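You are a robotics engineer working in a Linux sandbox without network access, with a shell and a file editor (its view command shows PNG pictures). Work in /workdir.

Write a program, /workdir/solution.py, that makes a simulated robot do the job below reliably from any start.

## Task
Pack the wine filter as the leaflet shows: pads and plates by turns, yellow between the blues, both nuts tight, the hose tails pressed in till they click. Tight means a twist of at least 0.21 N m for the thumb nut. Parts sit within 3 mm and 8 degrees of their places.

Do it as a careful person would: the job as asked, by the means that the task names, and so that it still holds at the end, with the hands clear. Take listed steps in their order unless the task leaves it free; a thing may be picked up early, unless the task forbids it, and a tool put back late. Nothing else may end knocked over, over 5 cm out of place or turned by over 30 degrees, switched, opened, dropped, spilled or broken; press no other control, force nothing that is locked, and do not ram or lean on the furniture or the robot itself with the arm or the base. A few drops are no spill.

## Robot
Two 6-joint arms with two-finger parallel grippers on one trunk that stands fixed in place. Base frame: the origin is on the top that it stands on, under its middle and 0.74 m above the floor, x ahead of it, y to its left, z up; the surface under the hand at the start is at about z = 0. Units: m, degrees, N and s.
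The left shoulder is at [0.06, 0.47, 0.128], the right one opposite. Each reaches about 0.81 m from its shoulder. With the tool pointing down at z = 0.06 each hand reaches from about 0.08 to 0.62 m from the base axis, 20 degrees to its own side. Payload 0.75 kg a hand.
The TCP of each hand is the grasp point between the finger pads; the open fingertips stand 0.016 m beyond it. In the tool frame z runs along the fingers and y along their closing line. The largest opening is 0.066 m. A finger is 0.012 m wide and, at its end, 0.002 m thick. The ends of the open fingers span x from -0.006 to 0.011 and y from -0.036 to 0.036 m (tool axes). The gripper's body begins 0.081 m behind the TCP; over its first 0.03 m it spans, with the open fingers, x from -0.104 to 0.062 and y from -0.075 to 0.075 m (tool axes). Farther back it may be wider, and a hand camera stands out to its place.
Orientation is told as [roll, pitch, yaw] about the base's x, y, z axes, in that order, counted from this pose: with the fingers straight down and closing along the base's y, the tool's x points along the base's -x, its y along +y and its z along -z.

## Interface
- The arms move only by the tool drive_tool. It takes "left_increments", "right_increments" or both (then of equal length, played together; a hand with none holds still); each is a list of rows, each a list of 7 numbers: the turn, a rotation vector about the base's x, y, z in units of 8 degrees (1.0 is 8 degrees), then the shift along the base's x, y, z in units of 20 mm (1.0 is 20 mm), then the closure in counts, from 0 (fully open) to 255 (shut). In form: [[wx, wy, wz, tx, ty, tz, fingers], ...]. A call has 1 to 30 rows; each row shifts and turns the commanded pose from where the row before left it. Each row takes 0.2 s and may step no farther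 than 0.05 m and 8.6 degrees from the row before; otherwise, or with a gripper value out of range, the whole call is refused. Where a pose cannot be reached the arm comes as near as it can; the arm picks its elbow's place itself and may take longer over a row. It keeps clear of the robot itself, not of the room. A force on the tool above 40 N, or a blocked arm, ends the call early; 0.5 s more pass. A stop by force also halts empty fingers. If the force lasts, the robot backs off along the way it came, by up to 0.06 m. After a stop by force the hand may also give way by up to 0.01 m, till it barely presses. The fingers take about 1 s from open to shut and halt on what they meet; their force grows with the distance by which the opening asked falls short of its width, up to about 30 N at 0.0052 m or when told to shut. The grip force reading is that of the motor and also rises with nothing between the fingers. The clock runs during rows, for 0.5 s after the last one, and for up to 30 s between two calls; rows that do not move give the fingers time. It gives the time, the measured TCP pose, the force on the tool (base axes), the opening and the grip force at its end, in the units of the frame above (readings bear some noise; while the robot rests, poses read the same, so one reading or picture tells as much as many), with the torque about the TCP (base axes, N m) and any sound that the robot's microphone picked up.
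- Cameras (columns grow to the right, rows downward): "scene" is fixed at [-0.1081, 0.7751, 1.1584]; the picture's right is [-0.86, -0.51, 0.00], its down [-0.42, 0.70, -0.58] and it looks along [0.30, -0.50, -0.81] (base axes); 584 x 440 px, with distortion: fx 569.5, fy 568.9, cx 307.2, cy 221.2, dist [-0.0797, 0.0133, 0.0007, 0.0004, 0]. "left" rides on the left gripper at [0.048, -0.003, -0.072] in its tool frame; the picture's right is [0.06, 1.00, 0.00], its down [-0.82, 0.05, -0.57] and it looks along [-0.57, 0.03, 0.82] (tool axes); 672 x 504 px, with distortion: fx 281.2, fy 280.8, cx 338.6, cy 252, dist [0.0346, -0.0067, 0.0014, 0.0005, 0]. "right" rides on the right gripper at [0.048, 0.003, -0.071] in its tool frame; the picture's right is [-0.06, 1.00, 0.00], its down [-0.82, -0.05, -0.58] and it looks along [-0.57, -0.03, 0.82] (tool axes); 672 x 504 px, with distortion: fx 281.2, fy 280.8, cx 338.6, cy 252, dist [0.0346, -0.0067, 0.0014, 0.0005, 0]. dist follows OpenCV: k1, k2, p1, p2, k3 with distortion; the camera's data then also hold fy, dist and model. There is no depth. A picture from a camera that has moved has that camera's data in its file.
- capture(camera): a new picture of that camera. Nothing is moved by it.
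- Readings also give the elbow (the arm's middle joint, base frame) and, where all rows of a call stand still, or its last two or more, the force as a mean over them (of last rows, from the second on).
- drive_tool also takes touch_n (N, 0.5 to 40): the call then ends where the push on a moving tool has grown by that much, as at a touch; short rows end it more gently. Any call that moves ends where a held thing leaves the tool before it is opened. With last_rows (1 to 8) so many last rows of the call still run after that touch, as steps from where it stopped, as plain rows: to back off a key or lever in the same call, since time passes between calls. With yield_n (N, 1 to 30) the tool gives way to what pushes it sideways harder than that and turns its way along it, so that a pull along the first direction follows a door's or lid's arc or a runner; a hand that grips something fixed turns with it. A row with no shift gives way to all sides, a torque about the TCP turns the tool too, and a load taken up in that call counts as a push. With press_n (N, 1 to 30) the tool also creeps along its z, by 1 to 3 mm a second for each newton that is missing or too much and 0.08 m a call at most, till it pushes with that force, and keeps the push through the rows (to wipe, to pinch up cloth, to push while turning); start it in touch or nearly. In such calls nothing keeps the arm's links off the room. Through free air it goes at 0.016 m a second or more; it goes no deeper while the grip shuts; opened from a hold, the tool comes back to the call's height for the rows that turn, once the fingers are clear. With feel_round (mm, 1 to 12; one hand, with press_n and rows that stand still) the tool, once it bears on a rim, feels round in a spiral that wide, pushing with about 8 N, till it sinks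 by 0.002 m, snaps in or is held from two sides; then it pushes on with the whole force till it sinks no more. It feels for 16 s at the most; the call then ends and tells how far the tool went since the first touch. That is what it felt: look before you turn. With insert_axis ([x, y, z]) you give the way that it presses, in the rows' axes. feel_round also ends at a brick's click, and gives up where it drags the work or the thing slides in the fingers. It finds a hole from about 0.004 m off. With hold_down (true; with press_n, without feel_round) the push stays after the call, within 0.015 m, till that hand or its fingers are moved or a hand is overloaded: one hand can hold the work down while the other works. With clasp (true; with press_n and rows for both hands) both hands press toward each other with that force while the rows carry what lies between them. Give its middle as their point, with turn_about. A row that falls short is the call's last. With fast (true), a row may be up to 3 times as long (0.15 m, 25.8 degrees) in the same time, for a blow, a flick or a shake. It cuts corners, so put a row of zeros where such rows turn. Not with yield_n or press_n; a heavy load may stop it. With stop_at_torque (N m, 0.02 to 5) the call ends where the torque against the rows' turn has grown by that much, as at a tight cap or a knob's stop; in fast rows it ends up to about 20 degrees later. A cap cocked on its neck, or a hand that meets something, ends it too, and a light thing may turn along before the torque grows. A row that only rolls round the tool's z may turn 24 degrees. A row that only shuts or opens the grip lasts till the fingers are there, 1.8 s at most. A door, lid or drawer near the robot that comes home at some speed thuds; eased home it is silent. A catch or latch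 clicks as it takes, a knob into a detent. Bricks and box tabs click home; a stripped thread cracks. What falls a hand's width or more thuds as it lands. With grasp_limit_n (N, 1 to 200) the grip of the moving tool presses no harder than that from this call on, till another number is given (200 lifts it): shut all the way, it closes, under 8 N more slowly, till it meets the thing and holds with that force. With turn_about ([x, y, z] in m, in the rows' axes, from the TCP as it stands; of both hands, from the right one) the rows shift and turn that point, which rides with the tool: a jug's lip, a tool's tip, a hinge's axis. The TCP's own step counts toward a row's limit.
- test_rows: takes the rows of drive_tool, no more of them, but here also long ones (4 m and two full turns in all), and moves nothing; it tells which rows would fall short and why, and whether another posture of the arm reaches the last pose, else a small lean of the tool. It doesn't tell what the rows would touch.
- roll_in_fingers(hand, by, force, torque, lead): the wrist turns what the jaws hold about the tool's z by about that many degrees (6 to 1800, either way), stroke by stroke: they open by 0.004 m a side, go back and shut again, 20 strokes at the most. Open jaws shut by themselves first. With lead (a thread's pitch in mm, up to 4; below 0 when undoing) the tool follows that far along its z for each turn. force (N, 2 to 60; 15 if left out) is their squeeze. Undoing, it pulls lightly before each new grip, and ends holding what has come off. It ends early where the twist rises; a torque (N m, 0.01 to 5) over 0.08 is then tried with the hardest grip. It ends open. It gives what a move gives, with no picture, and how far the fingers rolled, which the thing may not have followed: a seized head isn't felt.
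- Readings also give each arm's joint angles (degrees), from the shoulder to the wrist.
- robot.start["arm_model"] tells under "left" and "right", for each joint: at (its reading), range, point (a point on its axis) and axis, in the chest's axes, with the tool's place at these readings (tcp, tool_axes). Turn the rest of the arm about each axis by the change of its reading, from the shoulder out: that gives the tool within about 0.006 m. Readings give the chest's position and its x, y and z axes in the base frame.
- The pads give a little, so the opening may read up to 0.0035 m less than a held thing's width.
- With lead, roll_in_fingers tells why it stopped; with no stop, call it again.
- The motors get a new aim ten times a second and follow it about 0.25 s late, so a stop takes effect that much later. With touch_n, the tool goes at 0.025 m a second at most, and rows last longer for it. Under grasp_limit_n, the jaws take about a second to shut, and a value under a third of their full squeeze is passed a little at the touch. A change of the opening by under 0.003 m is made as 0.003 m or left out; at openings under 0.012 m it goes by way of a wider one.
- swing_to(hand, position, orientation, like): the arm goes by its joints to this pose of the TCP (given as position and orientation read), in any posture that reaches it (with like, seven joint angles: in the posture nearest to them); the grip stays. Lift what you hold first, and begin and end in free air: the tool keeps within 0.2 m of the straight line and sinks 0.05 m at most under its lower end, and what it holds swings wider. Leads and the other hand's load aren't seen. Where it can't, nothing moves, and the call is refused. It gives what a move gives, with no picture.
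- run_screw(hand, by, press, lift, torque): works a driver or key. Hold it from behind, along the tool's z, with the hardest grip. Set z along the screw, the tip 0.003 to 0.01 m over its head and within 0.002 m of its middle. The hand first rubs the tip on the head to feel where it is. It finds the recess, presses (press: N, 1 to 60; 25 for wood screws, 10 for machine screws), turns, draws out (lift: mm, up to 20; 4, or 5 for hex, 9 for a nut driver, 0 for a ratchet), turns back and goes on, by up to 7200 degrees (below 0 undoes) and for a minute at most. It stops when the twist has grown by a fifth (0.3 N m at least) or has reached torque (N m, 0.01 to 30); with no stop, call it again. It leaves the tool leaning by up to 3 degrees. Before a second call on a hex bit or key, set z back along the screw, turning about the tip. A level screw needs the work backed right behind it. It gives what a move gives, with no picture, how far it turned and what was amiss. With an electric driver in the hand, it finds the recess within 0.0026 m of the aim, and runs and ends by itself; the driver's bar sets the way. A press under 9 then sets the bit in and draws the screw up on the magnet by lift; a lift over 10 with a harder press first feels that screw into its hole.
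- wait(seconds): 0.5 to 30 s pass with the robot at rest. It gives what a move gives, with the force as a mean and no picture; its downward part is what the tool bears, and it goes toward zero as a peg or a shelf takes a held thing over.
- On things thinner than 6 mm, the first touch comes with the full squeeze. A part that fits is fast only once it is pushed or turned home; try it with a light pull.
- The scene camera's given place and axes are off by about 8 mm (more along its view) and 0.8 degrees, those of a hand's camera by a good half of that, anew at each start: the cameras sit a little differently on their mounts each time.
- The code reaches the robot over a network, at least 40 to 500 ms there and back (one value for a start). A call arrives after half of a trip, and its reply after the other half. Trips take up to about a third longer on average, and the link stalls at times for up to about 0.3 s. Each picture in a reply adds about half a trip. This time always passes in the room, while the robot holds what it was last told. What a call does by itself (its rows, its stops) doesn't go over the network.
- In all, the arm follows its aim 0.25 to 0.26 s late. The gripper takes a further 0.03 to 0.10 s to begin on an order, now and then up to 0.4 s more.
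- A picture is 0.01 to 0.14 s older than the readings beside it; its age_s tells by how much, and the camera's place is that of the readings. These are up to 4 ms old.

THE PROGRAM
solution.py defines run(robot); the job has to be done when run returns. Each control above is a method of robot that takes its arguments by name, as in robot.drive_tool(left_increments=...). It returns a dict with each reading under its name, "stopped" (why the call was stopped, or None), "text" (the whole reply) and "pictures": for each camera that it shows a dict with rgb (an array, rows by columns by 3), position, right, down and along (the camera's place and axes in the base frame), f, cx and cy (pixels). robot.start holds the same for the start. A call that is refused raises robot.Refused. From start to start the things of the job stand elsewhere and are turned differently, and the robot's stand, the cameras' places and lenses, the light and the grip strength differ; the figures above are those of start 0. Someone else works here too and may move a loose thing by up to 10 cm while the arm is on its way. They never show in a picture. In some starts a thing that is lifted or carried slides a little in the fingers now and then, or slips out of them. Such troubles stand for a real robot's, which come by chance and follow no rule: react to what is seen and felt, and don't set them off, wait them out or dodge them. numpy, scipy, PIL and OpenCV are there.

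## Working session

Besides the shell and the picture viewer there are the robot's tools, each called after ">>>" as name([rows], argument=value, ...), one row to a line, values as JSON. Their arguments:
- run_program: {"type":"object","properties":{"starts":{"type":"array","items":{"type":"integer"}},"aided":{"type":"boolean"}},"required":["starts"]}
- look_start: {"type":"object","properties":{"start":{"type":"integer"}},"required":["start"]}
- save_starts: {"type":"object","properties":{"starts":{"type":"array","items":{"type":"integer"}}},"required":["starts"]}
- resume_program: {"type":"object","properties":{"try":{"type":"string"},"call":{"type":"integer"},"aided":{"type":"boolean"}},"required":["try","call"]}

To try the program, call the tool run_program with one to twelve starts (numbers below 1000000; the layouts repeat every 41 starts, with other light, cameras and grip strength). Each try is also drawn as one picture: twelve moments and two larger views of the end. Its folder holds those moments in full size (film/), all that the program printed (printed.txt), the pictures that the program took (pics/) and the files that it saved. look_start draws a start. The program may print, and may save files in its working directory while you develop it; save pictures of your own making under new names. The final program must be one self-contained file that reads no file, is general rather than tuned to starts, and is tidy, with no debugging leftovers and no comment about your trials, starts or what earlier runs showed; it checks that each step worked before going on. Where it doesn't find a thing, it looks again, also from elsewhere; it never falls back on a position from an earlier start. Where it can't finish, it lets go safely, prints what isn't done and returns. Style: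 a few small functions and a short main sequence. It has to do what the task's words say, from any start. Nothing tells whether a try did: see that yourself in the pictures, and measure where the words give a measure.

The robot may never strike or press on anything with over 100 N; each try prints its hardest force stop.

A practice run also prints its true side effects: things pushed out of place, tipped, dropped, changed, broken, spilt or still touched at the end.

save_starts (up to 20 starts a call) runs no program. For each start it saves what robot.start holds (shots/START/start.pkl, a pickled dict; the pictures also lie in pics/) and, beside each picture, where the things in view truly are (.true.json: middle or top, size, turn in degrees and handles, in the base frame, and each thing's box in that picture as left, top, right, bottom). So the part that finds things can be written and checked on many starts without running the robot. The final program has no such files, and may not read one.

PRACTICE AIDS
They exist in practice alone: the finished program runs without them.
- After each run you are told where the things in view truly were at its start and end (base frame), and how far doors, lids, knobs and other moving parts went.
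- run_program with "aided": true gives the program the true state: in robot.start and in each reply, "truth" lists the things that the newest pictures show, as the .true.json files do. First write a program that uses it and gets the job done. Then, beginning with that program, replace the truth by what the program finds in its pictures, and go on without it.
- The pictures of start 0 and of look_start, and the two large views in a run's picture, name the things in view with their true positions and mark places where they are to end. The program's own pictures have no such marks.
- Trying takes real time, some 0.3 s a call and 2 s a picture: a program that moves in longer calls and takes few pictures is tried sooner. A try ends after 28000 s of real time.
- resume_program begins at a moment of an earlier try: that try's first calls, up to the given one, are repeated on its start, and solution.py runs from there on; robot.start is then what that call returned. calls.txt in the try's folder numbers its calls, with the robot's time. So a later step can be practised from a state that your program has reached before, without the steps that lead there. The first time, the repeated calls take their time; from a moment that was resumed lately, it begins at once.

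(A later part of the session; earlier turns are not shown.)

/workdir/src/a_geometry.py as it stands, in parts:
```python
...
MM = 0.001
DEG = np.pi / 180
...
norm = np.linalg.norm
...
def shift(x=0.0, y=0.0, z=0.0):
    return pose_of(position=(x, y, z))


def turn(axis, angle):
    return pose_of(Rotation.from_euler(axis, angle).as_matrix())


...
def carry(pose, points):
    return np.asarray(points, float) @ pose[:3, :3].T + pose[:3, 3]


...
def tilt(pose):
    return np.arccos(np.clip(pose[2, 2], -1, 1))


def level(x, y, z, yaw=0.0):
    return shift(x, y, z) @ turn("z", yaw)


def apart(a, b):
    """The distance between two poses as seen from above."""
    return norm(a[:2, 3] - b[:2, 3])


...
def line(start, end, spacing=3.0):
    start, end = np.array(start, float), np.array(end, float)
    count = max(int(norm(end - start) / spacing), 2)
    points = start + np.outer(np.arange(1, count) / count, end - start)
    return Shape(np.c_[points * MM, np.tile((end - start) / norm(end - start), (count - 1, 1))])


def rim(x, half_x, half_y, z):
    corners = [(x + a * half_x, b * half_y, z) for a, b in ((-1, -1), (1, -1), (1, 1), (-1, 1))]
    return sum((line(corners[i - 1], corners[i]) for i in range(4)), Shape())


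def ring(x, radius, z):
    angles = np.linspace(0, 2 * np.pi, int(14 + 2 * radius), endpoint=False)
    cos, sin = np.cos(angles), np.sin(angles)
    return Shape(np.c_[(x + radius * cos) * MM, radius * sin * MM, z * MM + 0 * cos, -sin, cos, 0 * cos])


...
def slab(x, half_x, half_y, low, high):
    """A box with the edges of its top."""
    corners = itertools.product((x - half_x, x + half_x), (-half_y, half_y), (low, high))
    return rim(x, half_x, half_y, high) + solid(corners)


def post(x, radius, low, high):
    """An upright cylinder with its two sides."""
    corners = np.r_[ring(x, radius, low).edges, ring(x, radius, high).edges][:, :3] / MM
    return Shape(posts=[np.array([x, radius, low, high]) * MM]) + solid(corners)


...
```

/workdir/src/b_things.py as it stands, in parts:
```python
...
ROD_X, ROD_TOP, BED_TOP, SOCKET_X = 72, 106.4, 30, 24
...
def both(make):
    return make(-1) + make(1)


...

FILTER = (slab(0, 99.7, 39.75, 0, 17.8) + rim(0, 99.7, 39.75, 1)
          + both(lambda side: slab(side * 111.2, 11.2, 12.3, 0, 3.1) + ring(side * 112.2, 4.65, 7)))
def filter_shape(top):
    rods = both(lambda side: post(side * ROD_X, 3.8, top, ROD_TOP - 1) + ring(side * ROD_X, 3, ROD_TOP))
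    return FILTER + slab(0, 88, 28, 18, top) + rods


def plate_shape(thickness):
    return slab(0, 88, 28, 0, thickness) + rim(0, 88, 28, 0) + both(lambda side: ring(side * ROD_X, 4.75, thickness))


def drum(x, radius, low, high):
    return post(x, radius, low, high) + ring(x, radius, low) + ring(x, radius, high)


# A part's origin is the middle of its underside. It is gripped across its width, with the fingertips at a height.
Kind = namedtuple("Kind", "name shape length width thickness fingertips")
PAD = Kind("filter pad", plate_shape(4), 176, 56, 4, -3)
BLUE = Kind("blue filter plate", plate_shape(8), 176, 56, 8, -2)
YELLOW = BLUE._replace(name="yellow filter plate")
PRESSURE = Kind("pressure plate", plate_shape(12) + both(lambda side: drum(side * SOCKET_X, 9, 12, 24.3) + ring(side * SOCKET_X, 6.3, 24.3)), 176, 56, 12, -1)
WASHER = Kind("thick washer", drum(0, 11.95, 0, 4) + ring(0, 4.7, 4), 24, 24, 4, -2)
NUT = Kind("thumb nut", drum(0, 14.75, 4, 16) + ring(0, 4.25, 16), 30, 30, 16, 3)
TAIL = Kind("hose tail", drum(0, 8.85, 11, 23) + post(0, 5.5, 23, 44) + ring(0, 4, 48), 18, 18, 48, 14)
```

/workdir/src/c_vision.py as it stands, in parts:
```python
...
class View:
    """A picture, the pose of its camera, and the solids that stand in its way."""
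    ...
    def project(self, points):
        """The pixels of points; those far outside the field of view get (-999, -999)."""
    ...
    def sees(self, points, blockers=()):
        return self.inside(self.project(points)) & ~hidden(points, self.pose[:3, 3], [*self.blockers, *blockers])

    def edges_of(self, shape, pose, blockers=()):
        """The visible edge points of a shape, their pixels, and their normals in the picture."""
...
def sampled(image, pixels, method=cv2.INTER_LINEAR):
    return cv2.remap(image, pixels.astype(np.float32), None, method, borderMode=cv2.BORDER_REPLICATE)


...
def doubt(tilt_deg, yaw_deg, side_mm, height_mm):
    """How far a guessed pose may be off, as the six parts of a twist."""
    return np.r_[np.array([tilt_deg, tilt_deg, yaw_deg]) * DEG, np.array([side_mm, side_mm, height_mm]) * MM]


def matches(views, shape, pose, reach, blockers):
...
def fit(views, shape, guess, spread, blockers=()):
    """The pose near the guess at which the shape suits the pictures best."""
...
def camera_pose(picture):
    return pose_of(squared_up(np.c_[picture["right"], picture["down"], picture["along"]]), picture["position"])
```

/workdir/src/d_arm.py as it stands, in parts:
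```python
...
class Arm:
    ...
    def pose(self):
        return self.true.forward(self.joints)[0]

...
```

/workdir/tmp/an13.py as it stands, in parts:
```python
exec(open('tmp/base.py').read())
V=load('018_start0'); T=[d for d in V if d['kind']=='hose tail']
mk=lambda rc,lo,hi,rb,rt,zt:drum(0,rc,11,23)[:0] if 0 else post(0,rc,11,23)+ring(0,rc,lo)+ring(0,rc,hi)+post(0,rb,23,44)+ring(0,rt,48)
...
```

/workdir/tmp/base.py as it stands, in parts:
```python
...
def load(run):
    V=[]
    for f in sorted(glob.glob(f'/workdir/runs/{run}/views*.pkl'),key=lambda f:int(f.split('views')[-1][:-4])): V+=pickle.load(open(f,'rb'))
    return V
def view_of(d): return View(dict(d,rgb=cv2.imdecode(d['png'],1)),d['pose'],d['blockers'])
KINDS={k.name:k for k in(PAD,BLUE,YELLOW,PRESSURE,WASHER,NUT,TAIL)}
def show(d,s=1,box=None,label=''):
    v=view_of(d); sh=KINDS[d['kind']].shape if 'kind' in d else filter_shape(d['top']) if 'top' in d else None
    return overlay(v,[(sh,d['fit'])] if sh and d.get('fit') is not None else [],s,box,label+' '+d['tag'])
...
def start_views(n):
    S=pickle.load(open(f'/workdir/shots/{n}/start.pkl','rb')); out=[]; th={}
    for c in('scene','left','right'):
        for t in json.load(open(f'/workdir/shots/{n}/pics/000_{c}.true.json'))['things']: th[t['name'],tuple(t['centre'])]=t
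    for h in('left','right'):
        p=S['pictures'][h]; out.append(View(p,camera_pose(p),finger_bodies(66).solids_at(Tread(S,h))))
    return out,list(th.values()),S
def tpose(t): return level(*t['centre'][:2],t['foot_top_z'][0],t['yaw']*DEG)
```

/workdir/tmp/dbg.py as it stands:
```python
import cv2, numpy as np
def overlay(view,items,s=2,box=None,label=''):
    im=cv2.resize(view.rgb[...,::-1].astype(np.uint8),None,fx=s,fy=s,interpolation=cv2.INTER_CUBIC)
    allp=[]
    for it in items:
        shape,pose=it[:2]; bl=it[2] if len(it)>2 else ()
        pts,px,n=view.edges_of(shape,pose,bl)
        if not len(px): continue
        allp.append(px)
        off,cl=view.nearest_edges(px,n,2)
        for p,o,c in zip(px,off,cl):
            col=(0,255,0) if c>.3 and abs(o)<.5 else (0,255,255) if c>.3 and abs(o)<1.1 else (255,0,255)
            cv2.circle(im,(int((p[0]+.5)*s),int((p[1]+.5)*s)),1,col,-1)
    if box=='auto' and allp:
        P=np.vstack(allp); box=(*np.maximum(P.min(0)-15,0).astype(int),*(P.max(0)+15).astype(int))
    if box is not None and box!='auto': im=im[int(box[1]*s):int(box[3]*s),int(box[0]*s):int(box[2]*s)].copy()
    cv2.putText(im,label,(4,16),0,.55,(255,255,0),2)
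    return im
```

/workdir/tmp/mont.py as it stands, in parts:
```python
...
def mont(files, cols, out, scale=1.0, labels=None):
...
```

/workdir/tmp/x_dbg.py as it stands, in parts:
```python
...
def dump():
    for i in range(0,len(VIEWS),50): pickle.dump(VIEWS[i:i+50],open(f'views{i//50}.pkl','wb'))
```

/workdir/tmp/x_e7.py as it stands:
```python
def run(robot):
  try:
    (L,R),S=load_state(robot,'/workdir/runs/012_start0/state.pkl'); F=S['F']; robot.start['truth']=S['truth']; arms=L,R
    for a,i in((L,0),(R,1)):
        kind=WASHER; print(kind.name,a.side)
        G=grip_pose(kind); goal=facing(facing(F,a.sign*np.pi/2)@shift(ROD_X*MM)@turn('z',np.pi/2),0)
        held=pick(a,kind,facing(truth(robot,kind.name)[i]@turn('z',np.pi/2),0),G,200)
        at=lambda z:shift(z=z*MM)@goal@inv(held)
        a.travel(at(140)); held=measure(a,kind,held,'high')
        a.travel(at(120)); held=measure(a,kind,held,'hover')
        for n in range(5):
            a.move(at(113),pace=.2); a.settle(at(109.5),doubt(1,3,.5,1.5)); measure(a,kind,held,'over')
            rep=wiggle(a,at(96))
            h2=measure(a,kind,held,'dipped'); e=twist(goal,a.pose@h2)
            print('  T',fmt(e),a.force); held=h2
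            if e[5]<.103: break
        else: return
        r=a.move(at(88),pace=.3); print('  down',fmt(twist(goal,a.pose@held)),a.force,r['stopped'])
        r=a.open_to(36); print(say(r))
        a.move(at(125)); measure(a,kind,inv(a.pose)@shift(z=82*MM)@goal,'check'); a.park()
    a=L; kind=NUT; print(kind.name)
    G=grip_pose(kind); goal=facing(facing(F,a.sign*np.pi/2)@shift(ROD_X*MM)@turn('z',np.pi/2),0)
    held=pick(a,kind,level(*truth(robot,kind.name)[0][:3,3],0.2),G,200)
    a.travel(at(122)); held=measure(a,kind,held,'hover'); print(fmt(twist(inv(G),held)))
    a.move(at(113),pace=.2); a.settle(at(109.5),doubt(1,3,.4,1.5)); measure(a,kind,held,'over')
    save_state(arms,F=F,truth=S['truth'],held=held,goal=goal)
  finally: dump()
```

```bash
cd /workdir; python3 - <<'E'
p='src/b_things.py'; s=open(p).read()
a=s.index("FILTER = (")
s=s[:a]+'''def plate_shape(thickness):
    return slab(0, 88, 28, 0, thickness) + rim(0, 88, 28, 0) + both(lambda side: ring(side * ROD_X, 4.75, thickness))


def drum(x, radius, low, high):
    return post(x, radius, low, high) + ring(x, radius, low) + ring(x, radius, high)


BASE = slab(0, 99.7, 39.75, 0, 17.8) + rim(0, 99.7, 39.75, 1) + slab(0, 88, 28, 18, BED_TOP)
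TABS = both(lambda side: slab(side * 111.2, 11.2, 12.3, 0, 3.1) + ring(side * 112.2, 4.65, 7))
RODS = both(lambda side: post(side * ROD_X, 3.8, BED_TOP, ROD_TOP - 1) + ring(side * ROD_X, 3, ROD_TOP))
SOCKETS = both(lambda side: drum(side * SOCKET_X, 9, 12, 24.3) + ring(side * SOCKET_X, 6.3, 24.3))

# A colour is the least and the most of log(red / green), log(blue / green) and log(green), counted from the table's.
COLOURS = {"red": ((-0.08, 0.2, -2), (9, 9, 0.3)), "blue": ((-9, 0.45, -2), (-0.33, 9, 9)),
           "yellow": ((-9, -9, -2), (9, -0.22, 9)), "pale": ((-0.45, 0.13, -0.7), (-0.1, 0.5, 9)),
           "dark": ((-0.45, 0.13, -9), (-0.1, 0.55, 0.1))}

# A part's origin is the middle of its underside. It is gripped across its width, with the fingertips at a height.
# Its stances are the ways in which it may lie about.
Kind = namedtuple("Kind", "name colour shape round width thickness fingertips stances")
UPRIGHT = [shift(z=12 * MM)]
FILTER = Kind("filter", "red", BASE + TABS + RODS, False, 80, BED_TOP, 0, [np.eye(4)])
PAD = Kind("filter pad", "pale", plate_shape(4), False, 56, 4, -7, UPRIGHT)
BLUE = Kind("blue filter plate", "blue", plate_shape(8), False, 56, 8, -6, UPRIGHT)
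YELLOW = BLUE._replace(name="yellow filter plate", colour="yellow")
PRESSURE = Kind("pressure plate", "pale", plate_shape(12) + SOCKETS, False, 56, 12, -6, UPRIGHT)
WASHER = Kind("thick washer", "dark", drum(0, 11.95, 0, 4) + ring(0, 4.7, 4), True, 24, 4, -5, UPRIGHT)
NUT = Kind("thumb nut", "yellow", drum(0, 14.75, 4, 16) + ring(0, 4.25, 16), True, 30, 16, 2, [shift(z=6 * MM)])
TAIL = Kind("hose tail", "pale", drum(0, 8.85, 11, 23) + post(0, 5.5, 23, 44) + ring(0, 4, 48), True, 18, 48, 13,
            [shift(z=9 * MM)])
KINDS = FILTER, PAD, BLUE, YELLOW, PRESSURE, WASHER, NUT, TAIL


'''
open(p,'w').write(s)
p='tmp/base.py'; s=open(p).read()
s=s.replace("KINDS={k.name:k for k in(PAD,BLUE,YELLOW,PRESSURE,WASHER,NUT,TAIL)}","KD={k.name:k for k in KINDS}").replace("KINDS[d['kind']].shape if 'kind' in d else filter_shape(d['top']) if 'top' in d","KD[d['kind']].shape if 'kind' in d else FILTER.shape if 'top' in d")
open(p,'w').write(s)
E
cat > src/c_vision2.py <<'E'
# ---------------------------------------------------------------- finding things in a picture

def table_grid(cell, height):
    return np.stack(np.broadcast_arrays(np.arange(-0.05, 0.8, cell), np.arange(-0.62, 0.68, cell)[:, None], height), axis=-1)


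def coloured(view, kind):
    """The pixels that have the kind's colour."""
    red, green, blue = cv2.split(np.log(view.smooth + 4))
    tint = np.dstack([red - green, blue - green, green])
    wood = tint[cv2.inRange(tint, (0.12, -0.65, 4.0), (0.55, -0.24, 6.0)) > 0]
    return cv2.inRange(tint - np.median(wood, axis=0), *np.array(COLOURS[kind.colour], float)) / np.float32(255)


def footprint(outline, margin):
    """A filter that gives a patch's share of an outline, less its share of the band around it."""
    half = int(abs(outline).max()) + margin + 1
    inside = cv2.fillConvexPoly(np.zeros((2 * half + 1,) * 2, np.float32), cv2.convexHull(np.int32(outline + half + 0.5)), 1)
    band = cv2.dilate(inside, cv2.getStructuringElement(cv2.MORPH_ELLIPSE, (2 * margin + 1,) * 2)) - inside
    return inside / inside.sum() - band / band.sum()


def guesses(view, kind):
    """The poses at which the picture shows a patch of the kind's colour and outline."""
    mask, cell, found = coloured(view, kind), (2 if kind.round else 3) * MM, []
    for stance in kind.stances:
        outline = carry(stance, kind.shape.edges[:, :3])
        grid = table_grid(cell, np.median(outline[:, 2]))
        pixels = view.project(grid)
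        plan = sampled(mask, pixels) * view.inside(pixels)
        yaws = np.arange(0, 360 if tilt(stance) > 1 else 1 if kind.round else 180, 7.5) * DEG
        scores = np.array([cv2.filter2D(plan, -1, footprint(carry(turn("z", yaw), outline)[:, :2] / cell, 4)) for yaw in yaws])
        best = scores.max(axis=0) * (norm(grid - view.pose[:3, 3], axis=-1) < 0.52)
        for _ in range(6):
            spot = np.unravel_index(best.argmax(), best.shape)
            if best[spot] > (0.15 if kind is FILTER else 0.35 if kind.round else 0.55):
                found.append(level(*grid[spot][:2], 0, yaws[scores[:, spot[0], spot[1]].argmax()]) @ stance)
                SC.append(best[spot])
            best[norm(grid - grid[spot], axis=-1) < kind.width * MM] = 0
    return found


def identify(view, kind, guess, spread, blockers=()):
    """The fit of the kind's shape near the guess, or None if the picture shows no such thing there."""
    found = fit([view], kind.shape, guess, spread, blockers)
    return found


SC=[]
E
cat > tmp/an14.py <<'E'
exec(open('tmp/base.py').read())
lay=pickle.load(open('tmp/layouts.pkl','rb')); R=[]; t0=time.time(); tg=0
for n in map(int,sys.argv[1:]):
    th=[(t['name'],tpose(t)) for t in lay[n][3]]+[('filter',level(lay[n][0],lay[n][1],0,lay[n][2]*DEG))]
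    for i,d in enumerate(load(f'019_start{n}')):
        v=view_of(d)
        for k in KINDS:
            SC.clear(); t=time.time(); gs=guesses(v,k); tg+=time.time()-t
            for g,sc in zip(gs,list(SC)):
                f=fit([v],k.shape,g,doubt(3,4,8,8))
                e=min([(apart(f.pose,p),j) for j,(m,p) in enumerate(th) if m==k.name]+[(9,-1)])
                sl,off,cl=matches([v],SOCKETS,f.pose@shift(z=(k.thickness-12)*MM),2,()); b=np.mean(np.minimum(2*cl,1)*np.exp(-off**2)) if len(off) else -1
                R.append((n,i,k.name,float(sc),f.support,f.count,e[0],e[1],b,f.pose,g))
    got={r[7] for r in R if r[0]==n and r[6]<.025}; print(n,'missed',[m for j,(m,p) in enumerate(th) if j not in got and m in KD],len(R),round(time.time()-t0),round(tg))
pickle.dump(R,open(f'tmp/an14_{sys.argv[1]}.pkl','wb'))
E
export OMP_NUM_THREADS=1 OPENBLAS_NUM_THREADS=1; python3 tmp/an14.py 3 13 18 & python3 tmp/an14.py 23 30 36; wait
cat > tmp/an15.py <<'E'
exec(open('tmp/base.py').read())
R=pickle.load(open('tmp/an14_3.pkl','rb'))+pickle.load(open('tmp/an14_23.pkl','rb'))
for k in KD:
    for good in(1,0):
        X=np.array([[r[3],r[4],r[5],r[8],r[9][2,3]/MM] for r in R if r[2]==k and (r[6]<.025)==good])
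        if len(X): print(k,'good' if good else 'BAD ',len(X),*[f'{n} {np.percentile(X[:,i],[0,10,50,90,100]).round(2 if i in(0,1,3) else 0)}' for i,n in enumerate(('sc','sup','cnt','boss','z')) if i!=3 or k[0] in 'fp'])
E
python3 tmp/an15.py
```

```text
23 missed ['filter'] 245 27 11
30 missed [] 502 56 23
36 missed [] 761 85 34
3 missed [] 267 29 11
13 missed [] 538 60 22
18 missed [] 802 88 34
filter good 18 sc [0.2  0.23 0.28 0.3  0.3 ] sup [0.75 0.81 0.84 0.87 0.9 ] cnt [225. 288. 535. 571. 579.] boss [-1.    0.05  0.13  0.18  0.21] z [-5. -2.  1.  9. 16.]
filter BAD  58 sc [0.15 0.15 0.18 0.27 0.3 ] sup [0.22 0.3  0.44 0.87 0.92] cnt [ 83. 138. 244. 437. 584.] boss [-1.    0.07  0.16  0.27  0.43] z [-17.  -8.  -1.   8.  15.]
filter pad good 86 sc [0.55 0.74 0.87 0.92 0.94] sup [0.69 0.74 0.82 0.96 0.99] cnt [110. 163. 200. 242. 258.] boss [0.04 0.06 0.09 0.21 0.29] z [ 7. 11. 15. 17. 27.]
filter pad BAD  88 sc [0.55 0.55 0.78 0.88 0.9 ] sup [0.36 0.58 0.72 0.85 0.98] cnt [ 56. 121. 167. 216. 243.] boss [0.03 0.06 0.2  0.64 0.86] z [-1.  8. 17. 25. 40.]
blue filter plate good 34 sc [0.55 0.69 0.86 0.89 0.91] sup [0.51 0.75 0.89 0.98 0.99] cnt [ 98. 139. 196. 240. 249.] z [ 6.  8. 14. 18. 20.]
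blue filter plate BAD  10 sc [0.79 0.79 0.87 0.91 0.93] sup [0.79 0.8  0.88 0.97 0.98] cnt [195. 196. 217. 227. 231.] z [ 5.  6. 12. 18. 19.]
yellow filter plate good 26 sc [0.58 0.62 0.85 0.91 0.94] sup [0.54 0.78 0.93 0.97 0.98] cnt [ 97. 140. 196. 252. 255.] z [ 5.  6. 13. 17. 20.]
yellow filter plate BAD  8 sc [0.56 0.58 0.75 0.88 0.94] sup [0.5  0.6  0.89 0.95 0.96] cnt [ 79. 121. 206. 246. 254.] z [-13.  -3.   9.  21.  24.]
pressure plate good 27 sc [0.55 0.61 0.83 0.89 0.91] sup [0.64 0.75 0.81 0.86 0.92] cnt [208. 238. 329. 361. 385.] boss [0.63 0.65 0.71 0.78 0.86] z [ 3.  8. 16. 21. 24.]
pressure plate BAD  148 sc [0.55 0.59 0.86 0.91 0.98] sup [0.3  0.42 0.52 0.6  0.83] cnt [ 70. 146. 216. 255. 365.] boss [0.03 0.06 0.12 0.28 0.71] z [-7.  3.  9. 17. 29.]
thick washer good 53 sc [0.4  0.49 0.69 0.84 0.89] sup [0.   0.75 0.83 0.88 0.9 ] cnt [ 0. 55. 69. 74. 77.] z [ 6.  9. 12. 16. 22.]
thick washer BAD  371 sc [0.36 0.4  0.47 0.56 0.91] sup [0.   0.   0.32 0.52 0.84] cnt [ 0.  0. 25. 43. 72.] z [-4. 10. 12. 21. 28.]
thumb nut good 45 sc [0.61 0.74 0.86 0.91 0.95] sup [0.73 0.82 0.88 0.93 0.94] cnt [46. 70. 86. 93. 93.] z [-1.  2.  5.  9. 15.]
thumb nut BAD  159 sc [0.35 0.42 0.46 0.49 0.87] sup [0.25 0.31 0.42 0.51 0.88] cnt [18. 28. 38. 49. 88.] z [-10.  -5.   6.  14.  21.]
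hose tail good 67 sc [0.5  0.55 0.71 0.85 0.91] sup [0.34 0.75 0.83 0.9  0.95] cnt [23. 47. 77. 85. 96.] z [-3.  3.  9. 13. 21.]
hose tail BAD  365 sc [0.42 0.49 0.53 0.67 0.79] sup [0.   0.21 0.36 0.48 0.99] cnt [ 0. 11. 27. 42. 87.] z [-9.  5.  9. 14. 24.]
```

```bash
cd /workdir && cat > tmp/an15.py <<'E'
exec(open('tmp/base.py').read())
lay=pickle.load(open('tmp/layouts.pkl','rb'))
R=pickle.load(open('tmp/an14_3.pkl','rb'))+pickle.load(open('tmp/an14_23.pkl','rb')); ims=[]
for r in R:
    if r[6]>.05 and r[4]>.6 and r[5]>38 and not(r[2]=='filter pad' and r[8]>.45) and not(r[2]=='pressure plate' and r[8]<.45) and not (r[2]=='filter pad' and norm(r[9][:2,3]-lay[r[0]][:2])<.06):
        print(r[:3],np.round(r[3:7],2),r[9][:3,3]/MM)
        im=overlay(view_of(load(f'019_start{r[0]}')[r[1]]),[(KD[r[2]].shape,r[9])],2,'auto',r[2][-6:]); ims.append(cv2.resize(im,(200,200)))
mont(ims,8,'tmp/m0.png')
for n in(3,13,18,23,30,36): print(n,[round(float(np.median([r[6] for r in R if r[0]==n and r[4]>.78 and r[1]//6==s]))/MM) for s in(0,1)])
E
python3 tmp/an15.py
```

```text
(3, 0, 'filter pad') [  0.65   0.68 133.97   0.56] [ 457.13 -274.28   16.37]
(3, 10, 'thick washer') [ 0.4   0.63 52.95  0.28] [ 465.71 -245.75    9.81]
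(3, 11, 'filter pad') [  0.59   0.61 150.21   0.56] [ 675.73 -238.2    13.51]
(3, 11, 'filter pad') [  0.58   0.65 114.43   0.32] [657.41   1.11   8.44]
(13, 0, 'filter pad') [  0.61   0.7  116.14   0.56] [ 453.48 -285.63   17.56]
(13, 0, 'filter pad') [  0.56   0.62 166.21   0.29] [357.86  -7.87  20.13]
(13, 5, 'thick washer') [ 0.49  0.64 41.31  0.71] [801.02 527.81  23.46]
(13, 10, 'yellow filter plate') [  0.56   0.64 171.21   0.07] [ 356.82 -187.05  -13.34]
(13, 10, 'thick washer') [ 0.41  0.66 55.87  0.31] [ 440.1  -277.6    12.75]
(18, 3, 'thick washer') [ 0.48  0.63 53.35  0.35] [594.93 198.01  17.28]
(18, 8, 'filter pad') [  0.76   0.75 202.25   0.58] [ 447.89 -206.85   16.44]
(23, 0, 'thick washer') [ 0.51  0.61 50.97  0.49] [590.51 244.78  17.49]
(23, 5, 'filter pad') [  0.55   0.63 169.92   0.23] [573.84 270.77  19.05]
(23, 6, 'filter pad') [  0.75   0.7  188.3    0.47] [ 518.42 -143.05    7.12]
(23, 7, 'filter pad') [  0.55   0.61 126.82   0.32] [317.01 -29.78   9.66]
(23, 11, 'filter pad') [  0.82   0.66 177.41   0.46] [ 507.39 -136.47   10.99]
(30, 6, 'filter pad') [  0.57   0.63 162.04   0.48] [ 385.31 -145.93   21.1 ]
(30, 6, 'thick washer') [ 0.66  0.65 54.45  0.26] [ 401.31 -176.44    8.59]
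(30, 7, 'filter pad') [  0.81   0.79 179.38   0.5 ] [ 413.73 -184.43   14.13]
(30, 8, 'filter pad') [  0.78   0.78 148.18   0.49] [ 419.61 -181.3    14.55]
(30, 10, 'thick washer') [ 0.82  0.64 53.45  0.54] [ 709.74 -228.19   12.12]
(36, 6, 'filter pad') [  0.84   0.9  190.87   0.53] [ 440.72 -163.97    9.01]
(36, 10, 'thick washer') [ 0.55  0.61 51.54  0.35] [ 447.95 -176.61   10.78]
3 [11, 18]
13 [6, 30]
18 [14, 17]
23 [14, 21]
30 [17, 16]
36 [7, 10]
```

View /workdir/tmp/m0.png

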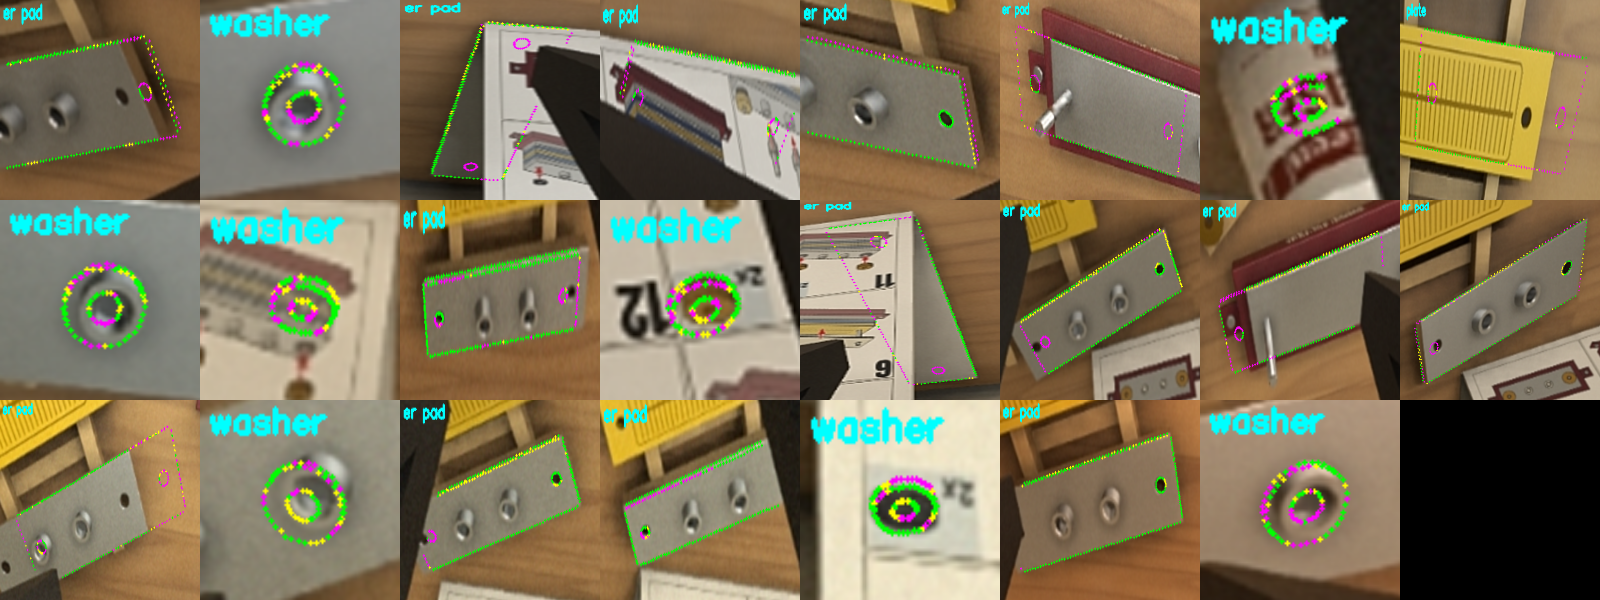

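```bash
cd /workdir && cat > tmp/an16.py <<'E'
exec(open('tmp/base.py').read())
lay=pickle.load(open('tmp/layouts.pkl','rb')); ims=[]
for n in(3,13,18,23,30,36):
    d=load(f'019_start{n}')[0]; v=view_of(d); ims.append(v.rgb[...,::-1].astype(np.uint8)); print(n,np.round(lay[n][:3],3))
mont(ims,3,'tmp/m0.png',.8)
ims=[]
for n in (0,3,8,13,18,19,23,30,31,36):
    vs,th,S=start_views(n); p=S['pictures']['scene']; v=View(p,camera_pose(p)); g=table_grid(.003,0)
    im=sampled(v.rgb,v.project(g))[...,::-1].astype(np.uint8).copy()
    for x in(.4,.5,.6): cv2.line(im,(int((x+.05)/.003),0),(int((x+.05)/.003),500),(0,255,0))
    for y in(-.2,0,.2): cv2.line(im,(0,int((y+.62)/.003)),(400,int((y+.62)/.003)),(0,255,0))
    ims.append(im[80:380])
mont(ims,5,'tmp/m1.png',1.2,labels=(0,3,8,13,18,19,23,30,31,36))
E
python3 tmp/an16.py
```

```text
3 [ 0.36 -0.03 85.3 ]
13 [ 0.35  0.06 81.03]
18 [ 0.38  0.09 85.6 ]
23 [ 0.27  0.03 85.28]
30 [ 0.32  0.1  58.83]
36 [ 0.36  0.13 81.57]
```

View /workdir/tmp/m0.png

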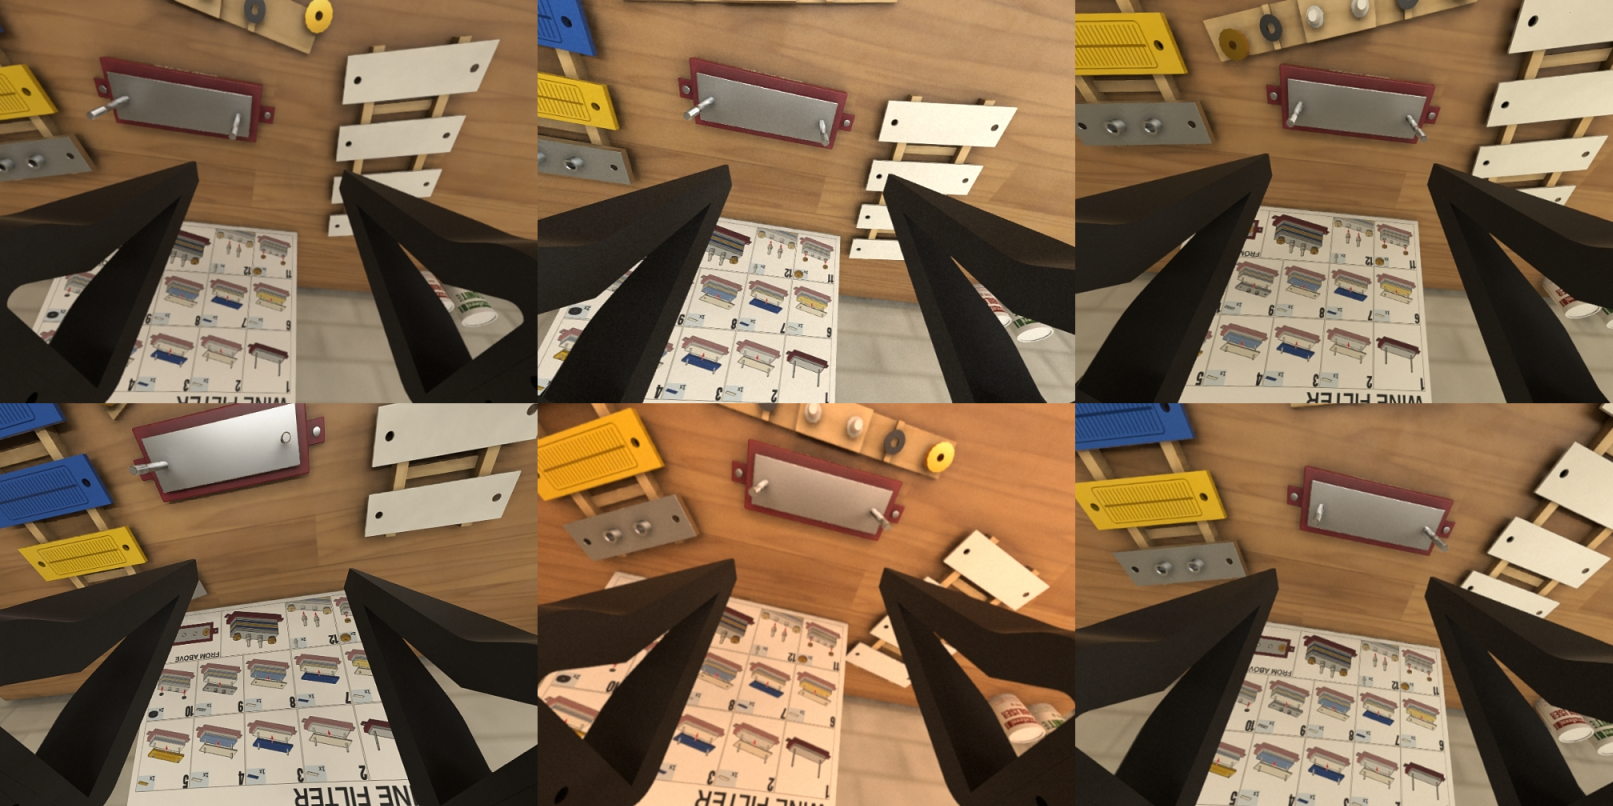

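View /workdir/tmp/m1.png

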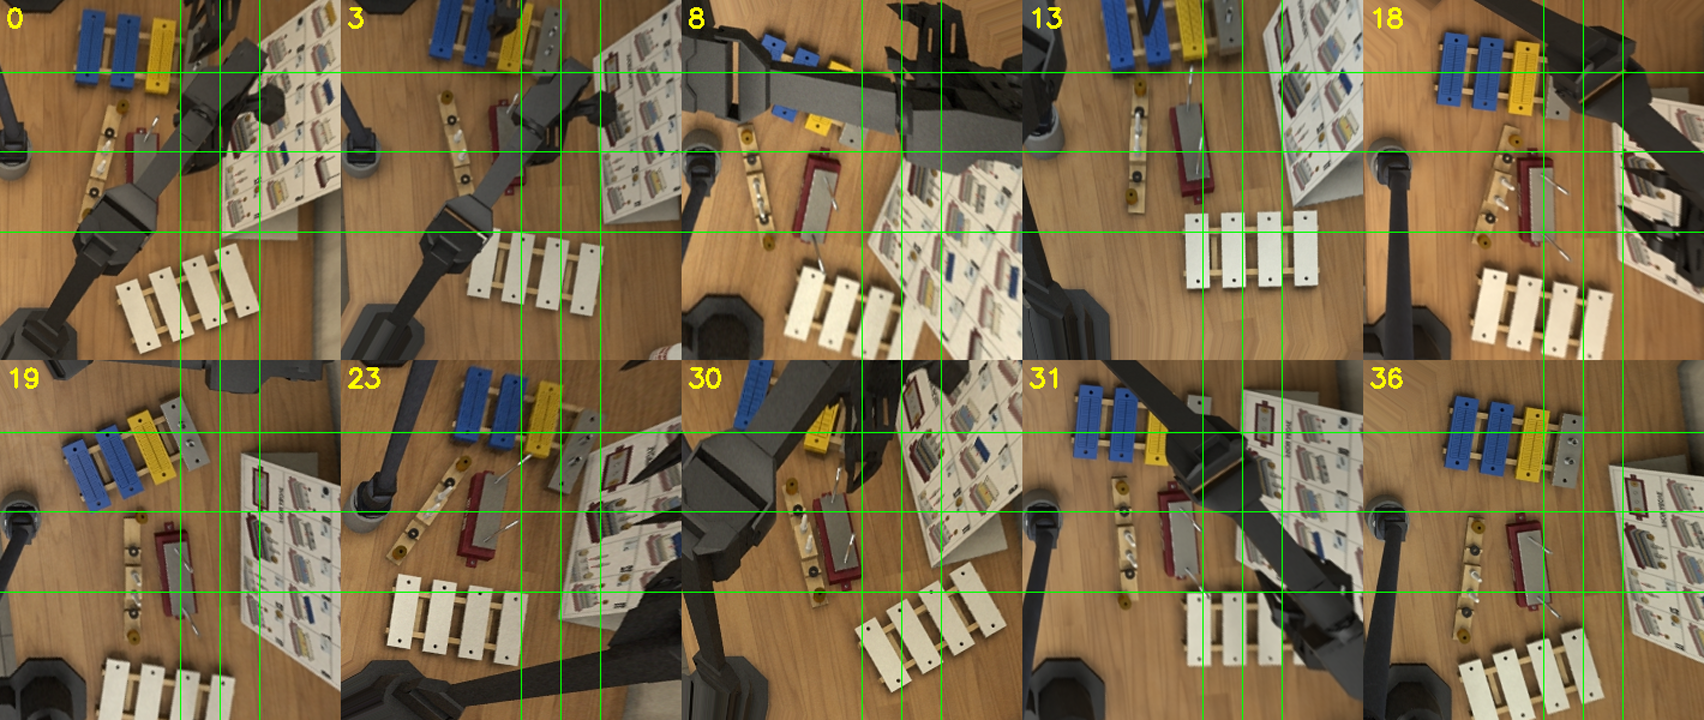

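```bash
cd /workdir && cat > tmp/an17.py <<'E'
exec(open('tmp/base.py').read())
G=table_grid(.02,0).reshape(-1,3); G=G[G[:,0]<.5]
def tint(v):
    r,g,b=cv2.split(np.log(v.smooth+4)); return np.dstack([r-g,b-g,g])
for n in(3,13,30):
    vs=start_views(n)[0]
    for s in(0,1):
        print(n,s,*[np.median(sampled(tint(v),v.project(G[v.sees(G)])[None])[0],axis=0) for v in [vs[s]]+[view_of(d) for d in load(f'019_start{n}')[6*s:6*s+6]]])
vs=start_views(0)[0]; w=[np.median(sampled(tint(v),v.project(G[v.sees(G)])[None])[0],axis=0) for v in vs]; print(w)
for run in('012_start0','013_start0','018_start0'):
  for d in load(run):
    if 'kind' not in d or d['tag'] not in('look80','look22','check'): continue
    v=view_of(d); k=KD[d['kind']]; t=tint(v); s=int(k.name not in('filter pad',) if not k.round else v.pose[1,3]<.03)
    m=(abs(t[...,:2]-w[s][:2])<.08).all(-1); ref=np.r_[w[s][:2],np.median(t[m][:,2])]
    px=v.edges_of(k.shape,d['fit'])[1]; hull=cv2.fillConvexPoly(np.zeros(t.shape[:2],np.uint8),cv2.convexHull(np.int32(px)),1)>0
    x=(t-ref)[hull]; lo,hi=np.array(COLOURS[k.colour]); print(k.name[-9:],d['tag'],np.median(x,axis=0),round(float(((x>lo)&(x<hi)).all(1).mean()),2),round(float((x[:,2]>.3).mean()),2),end=' ;' if d['tag']!='check' else '\n')
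E
python3 tmp/an17.py
```

```text
3 0 [ 0.3  -0.41  4.56] [ 0.3  -0.41  4.61] [ 0.31 -0.43  4.67] [ 0.3  -0.44  4.63] [ 0.29 -0.41  4.68] [ 0.3  -0.42  4.65] [ 0.29 -0.41  4.67]
3 1 [ 0.24 -0.34  4.59] [ 0.24 -0.34  4.66] [ 0.24 -0.34  4.73] [ 0.23 -0.32  4.67] [ 0.23 -0.34  4.52] [ 0.24 -0.37  4.69] [ 0.24 -0.34  4.63]
13 0 [ 0.26 -0.37  4.98] [ 0.26 -0.36  4.88] [ 0.26 -0.39  4.94] [ 0.27 -0.4   4.92] [ 0.26 -0.38  4.97] [ 0.25 -0.36  4.97] [ 0.25 -0.36  4.92]
13 1 [ 0.23 -0.39  4.7 ] [ 0.22 -0.39  4.65] [ 0.23 -0.38  4.76] [ 0.21 -0.36  4.63] [ 0.23 -0.39  4.66] [ 0.24 -0.4   4.67] [ 0.24 -0.38  4.71]
30 0 [ 0.44 -0.55  4.84] [ 0.44 -0.55  4.81] [ 0.44 -0.57  4.79] [ 0.45 -0.58  4.92] [ 0.44 -0.56  4.86] [ 0.44 -0.55  4.81] [ 0.43 -0.53  4.95]
30 1 [ 0.27 -0.45  4.73] [ 0.26 -0.45  4.82] [ 0.26 -0.43  4.79] [ 0.24 -0.41  4.74] [ 0.28 -0.47  4.74] [ 0.28 -0.47  4.82] [ 0.28 -0.45  4.76]
[array([ 0.31, -0.45,  4.58], dtype=float32), array([ 0.26, -0.45,  4.58], dtype=float32)]
ilter pad look80 [-0.24  0.3   0.51] 1.0 0.97 ;ilter pad look22 [-0.24  0.3   0.44] 0.99 0.95 ;ilter pad check [-0.23  0.29  0.51] 0.99 0.95
ter plate look80 [-0.56  0.86 -0.09] 0.96 0.03 ;ter plate look22 [-0.62  0.89 -0.18] 0.95 0.04 ;ter plate check [-0.59  0.87 -0.19] 0.95 0.0
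ilter pad look80 [-0.24  0.3   0.52] 1.0 0.97 ;ilter pad look22 [-0.24  0.3   0.48] 0.99 0.97 ;ilter pad check [-0.23  0.29  0.5 ] 0.99 0.95
ter plate look80 [-0.07 -0.71  0.51] 0.98 0.86 ;ter plate look22 [-0.06 -0.81  0.47] 0.96 0.74 ;ter plate check [-0.07 -0.64  0.42] 0.95 0.73
ilter pad look80 [-0.24  0.3   0.59] 0.99 0.97 ;ilter pad look22 [-0.24  0.3   0.51] 0.99 0.97 ;ilter pad check [-0.23  0.29  0.49] 0.99 0.95
ter plate look80 [-0.61  0.89 -0.14] 0.96 0.01 ;ter plate look22 [-0.64  0.9  -0.19] 0.96 0.04 ;ter plate check [-0.61  0.89 -0.2 ] 0.95 0.01
ilter pad look80 [-0.24  0.3   0.72] 1.0 0.98 ;ilter pad look22 [-0.24  0.3   0.66] 1.0 0.98 ;ilter pad check [-0.23  0.29  0.48] 0.99 0.96
ure plate look80 [-0.26  0.37  0.41] 0.98 0.57 ;ure plate look22 [-0.26  0.37  0.3 ] 0.99 0.5 ;ure plate check [-0.27  0.39  0.47] 0.99 0.64
ck washer look80 [-0.21  0.32 -0.8 ] 0.8 0.0 ;ck washer look22 [-0.19  0.3  -1.12] 0.73 0.0 ;ck washer check [-0.24  0.34 -0.97] 0.92 0.05
ck washer look80 [-0.22  0.35 -0.69] 0.87 0.0 ;ck washer look22 [-0.22  0.33 -1.12] 0.78 0.0 ;ck washer check [-0.25  0.37 -0.78] 0.92 0.06
thumb nut look80 [ 0.03 -0.85 -0.44] 0.93 0.0 ;thumb nut look22 [ 0.04 -0.98 -0.61] 0.96 0.0 ;hose tail look80 [-0.17  0.3   0.33] 0.9 0.56 ;hose tail look22 [-0.15  0.28  0.19] 0.89 0.25 ;hose tail check [-0.23  0.31  0.31] 1.0 0.52
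hose tail look80 [-0.22  0.32  0.48] 0.98 0.75 ;hose tail look22 [-0.21  0.29  0.22] 0.97 0.32 ;hose tail check [-0.23  0.32  0.29] 1.0 0.48
```

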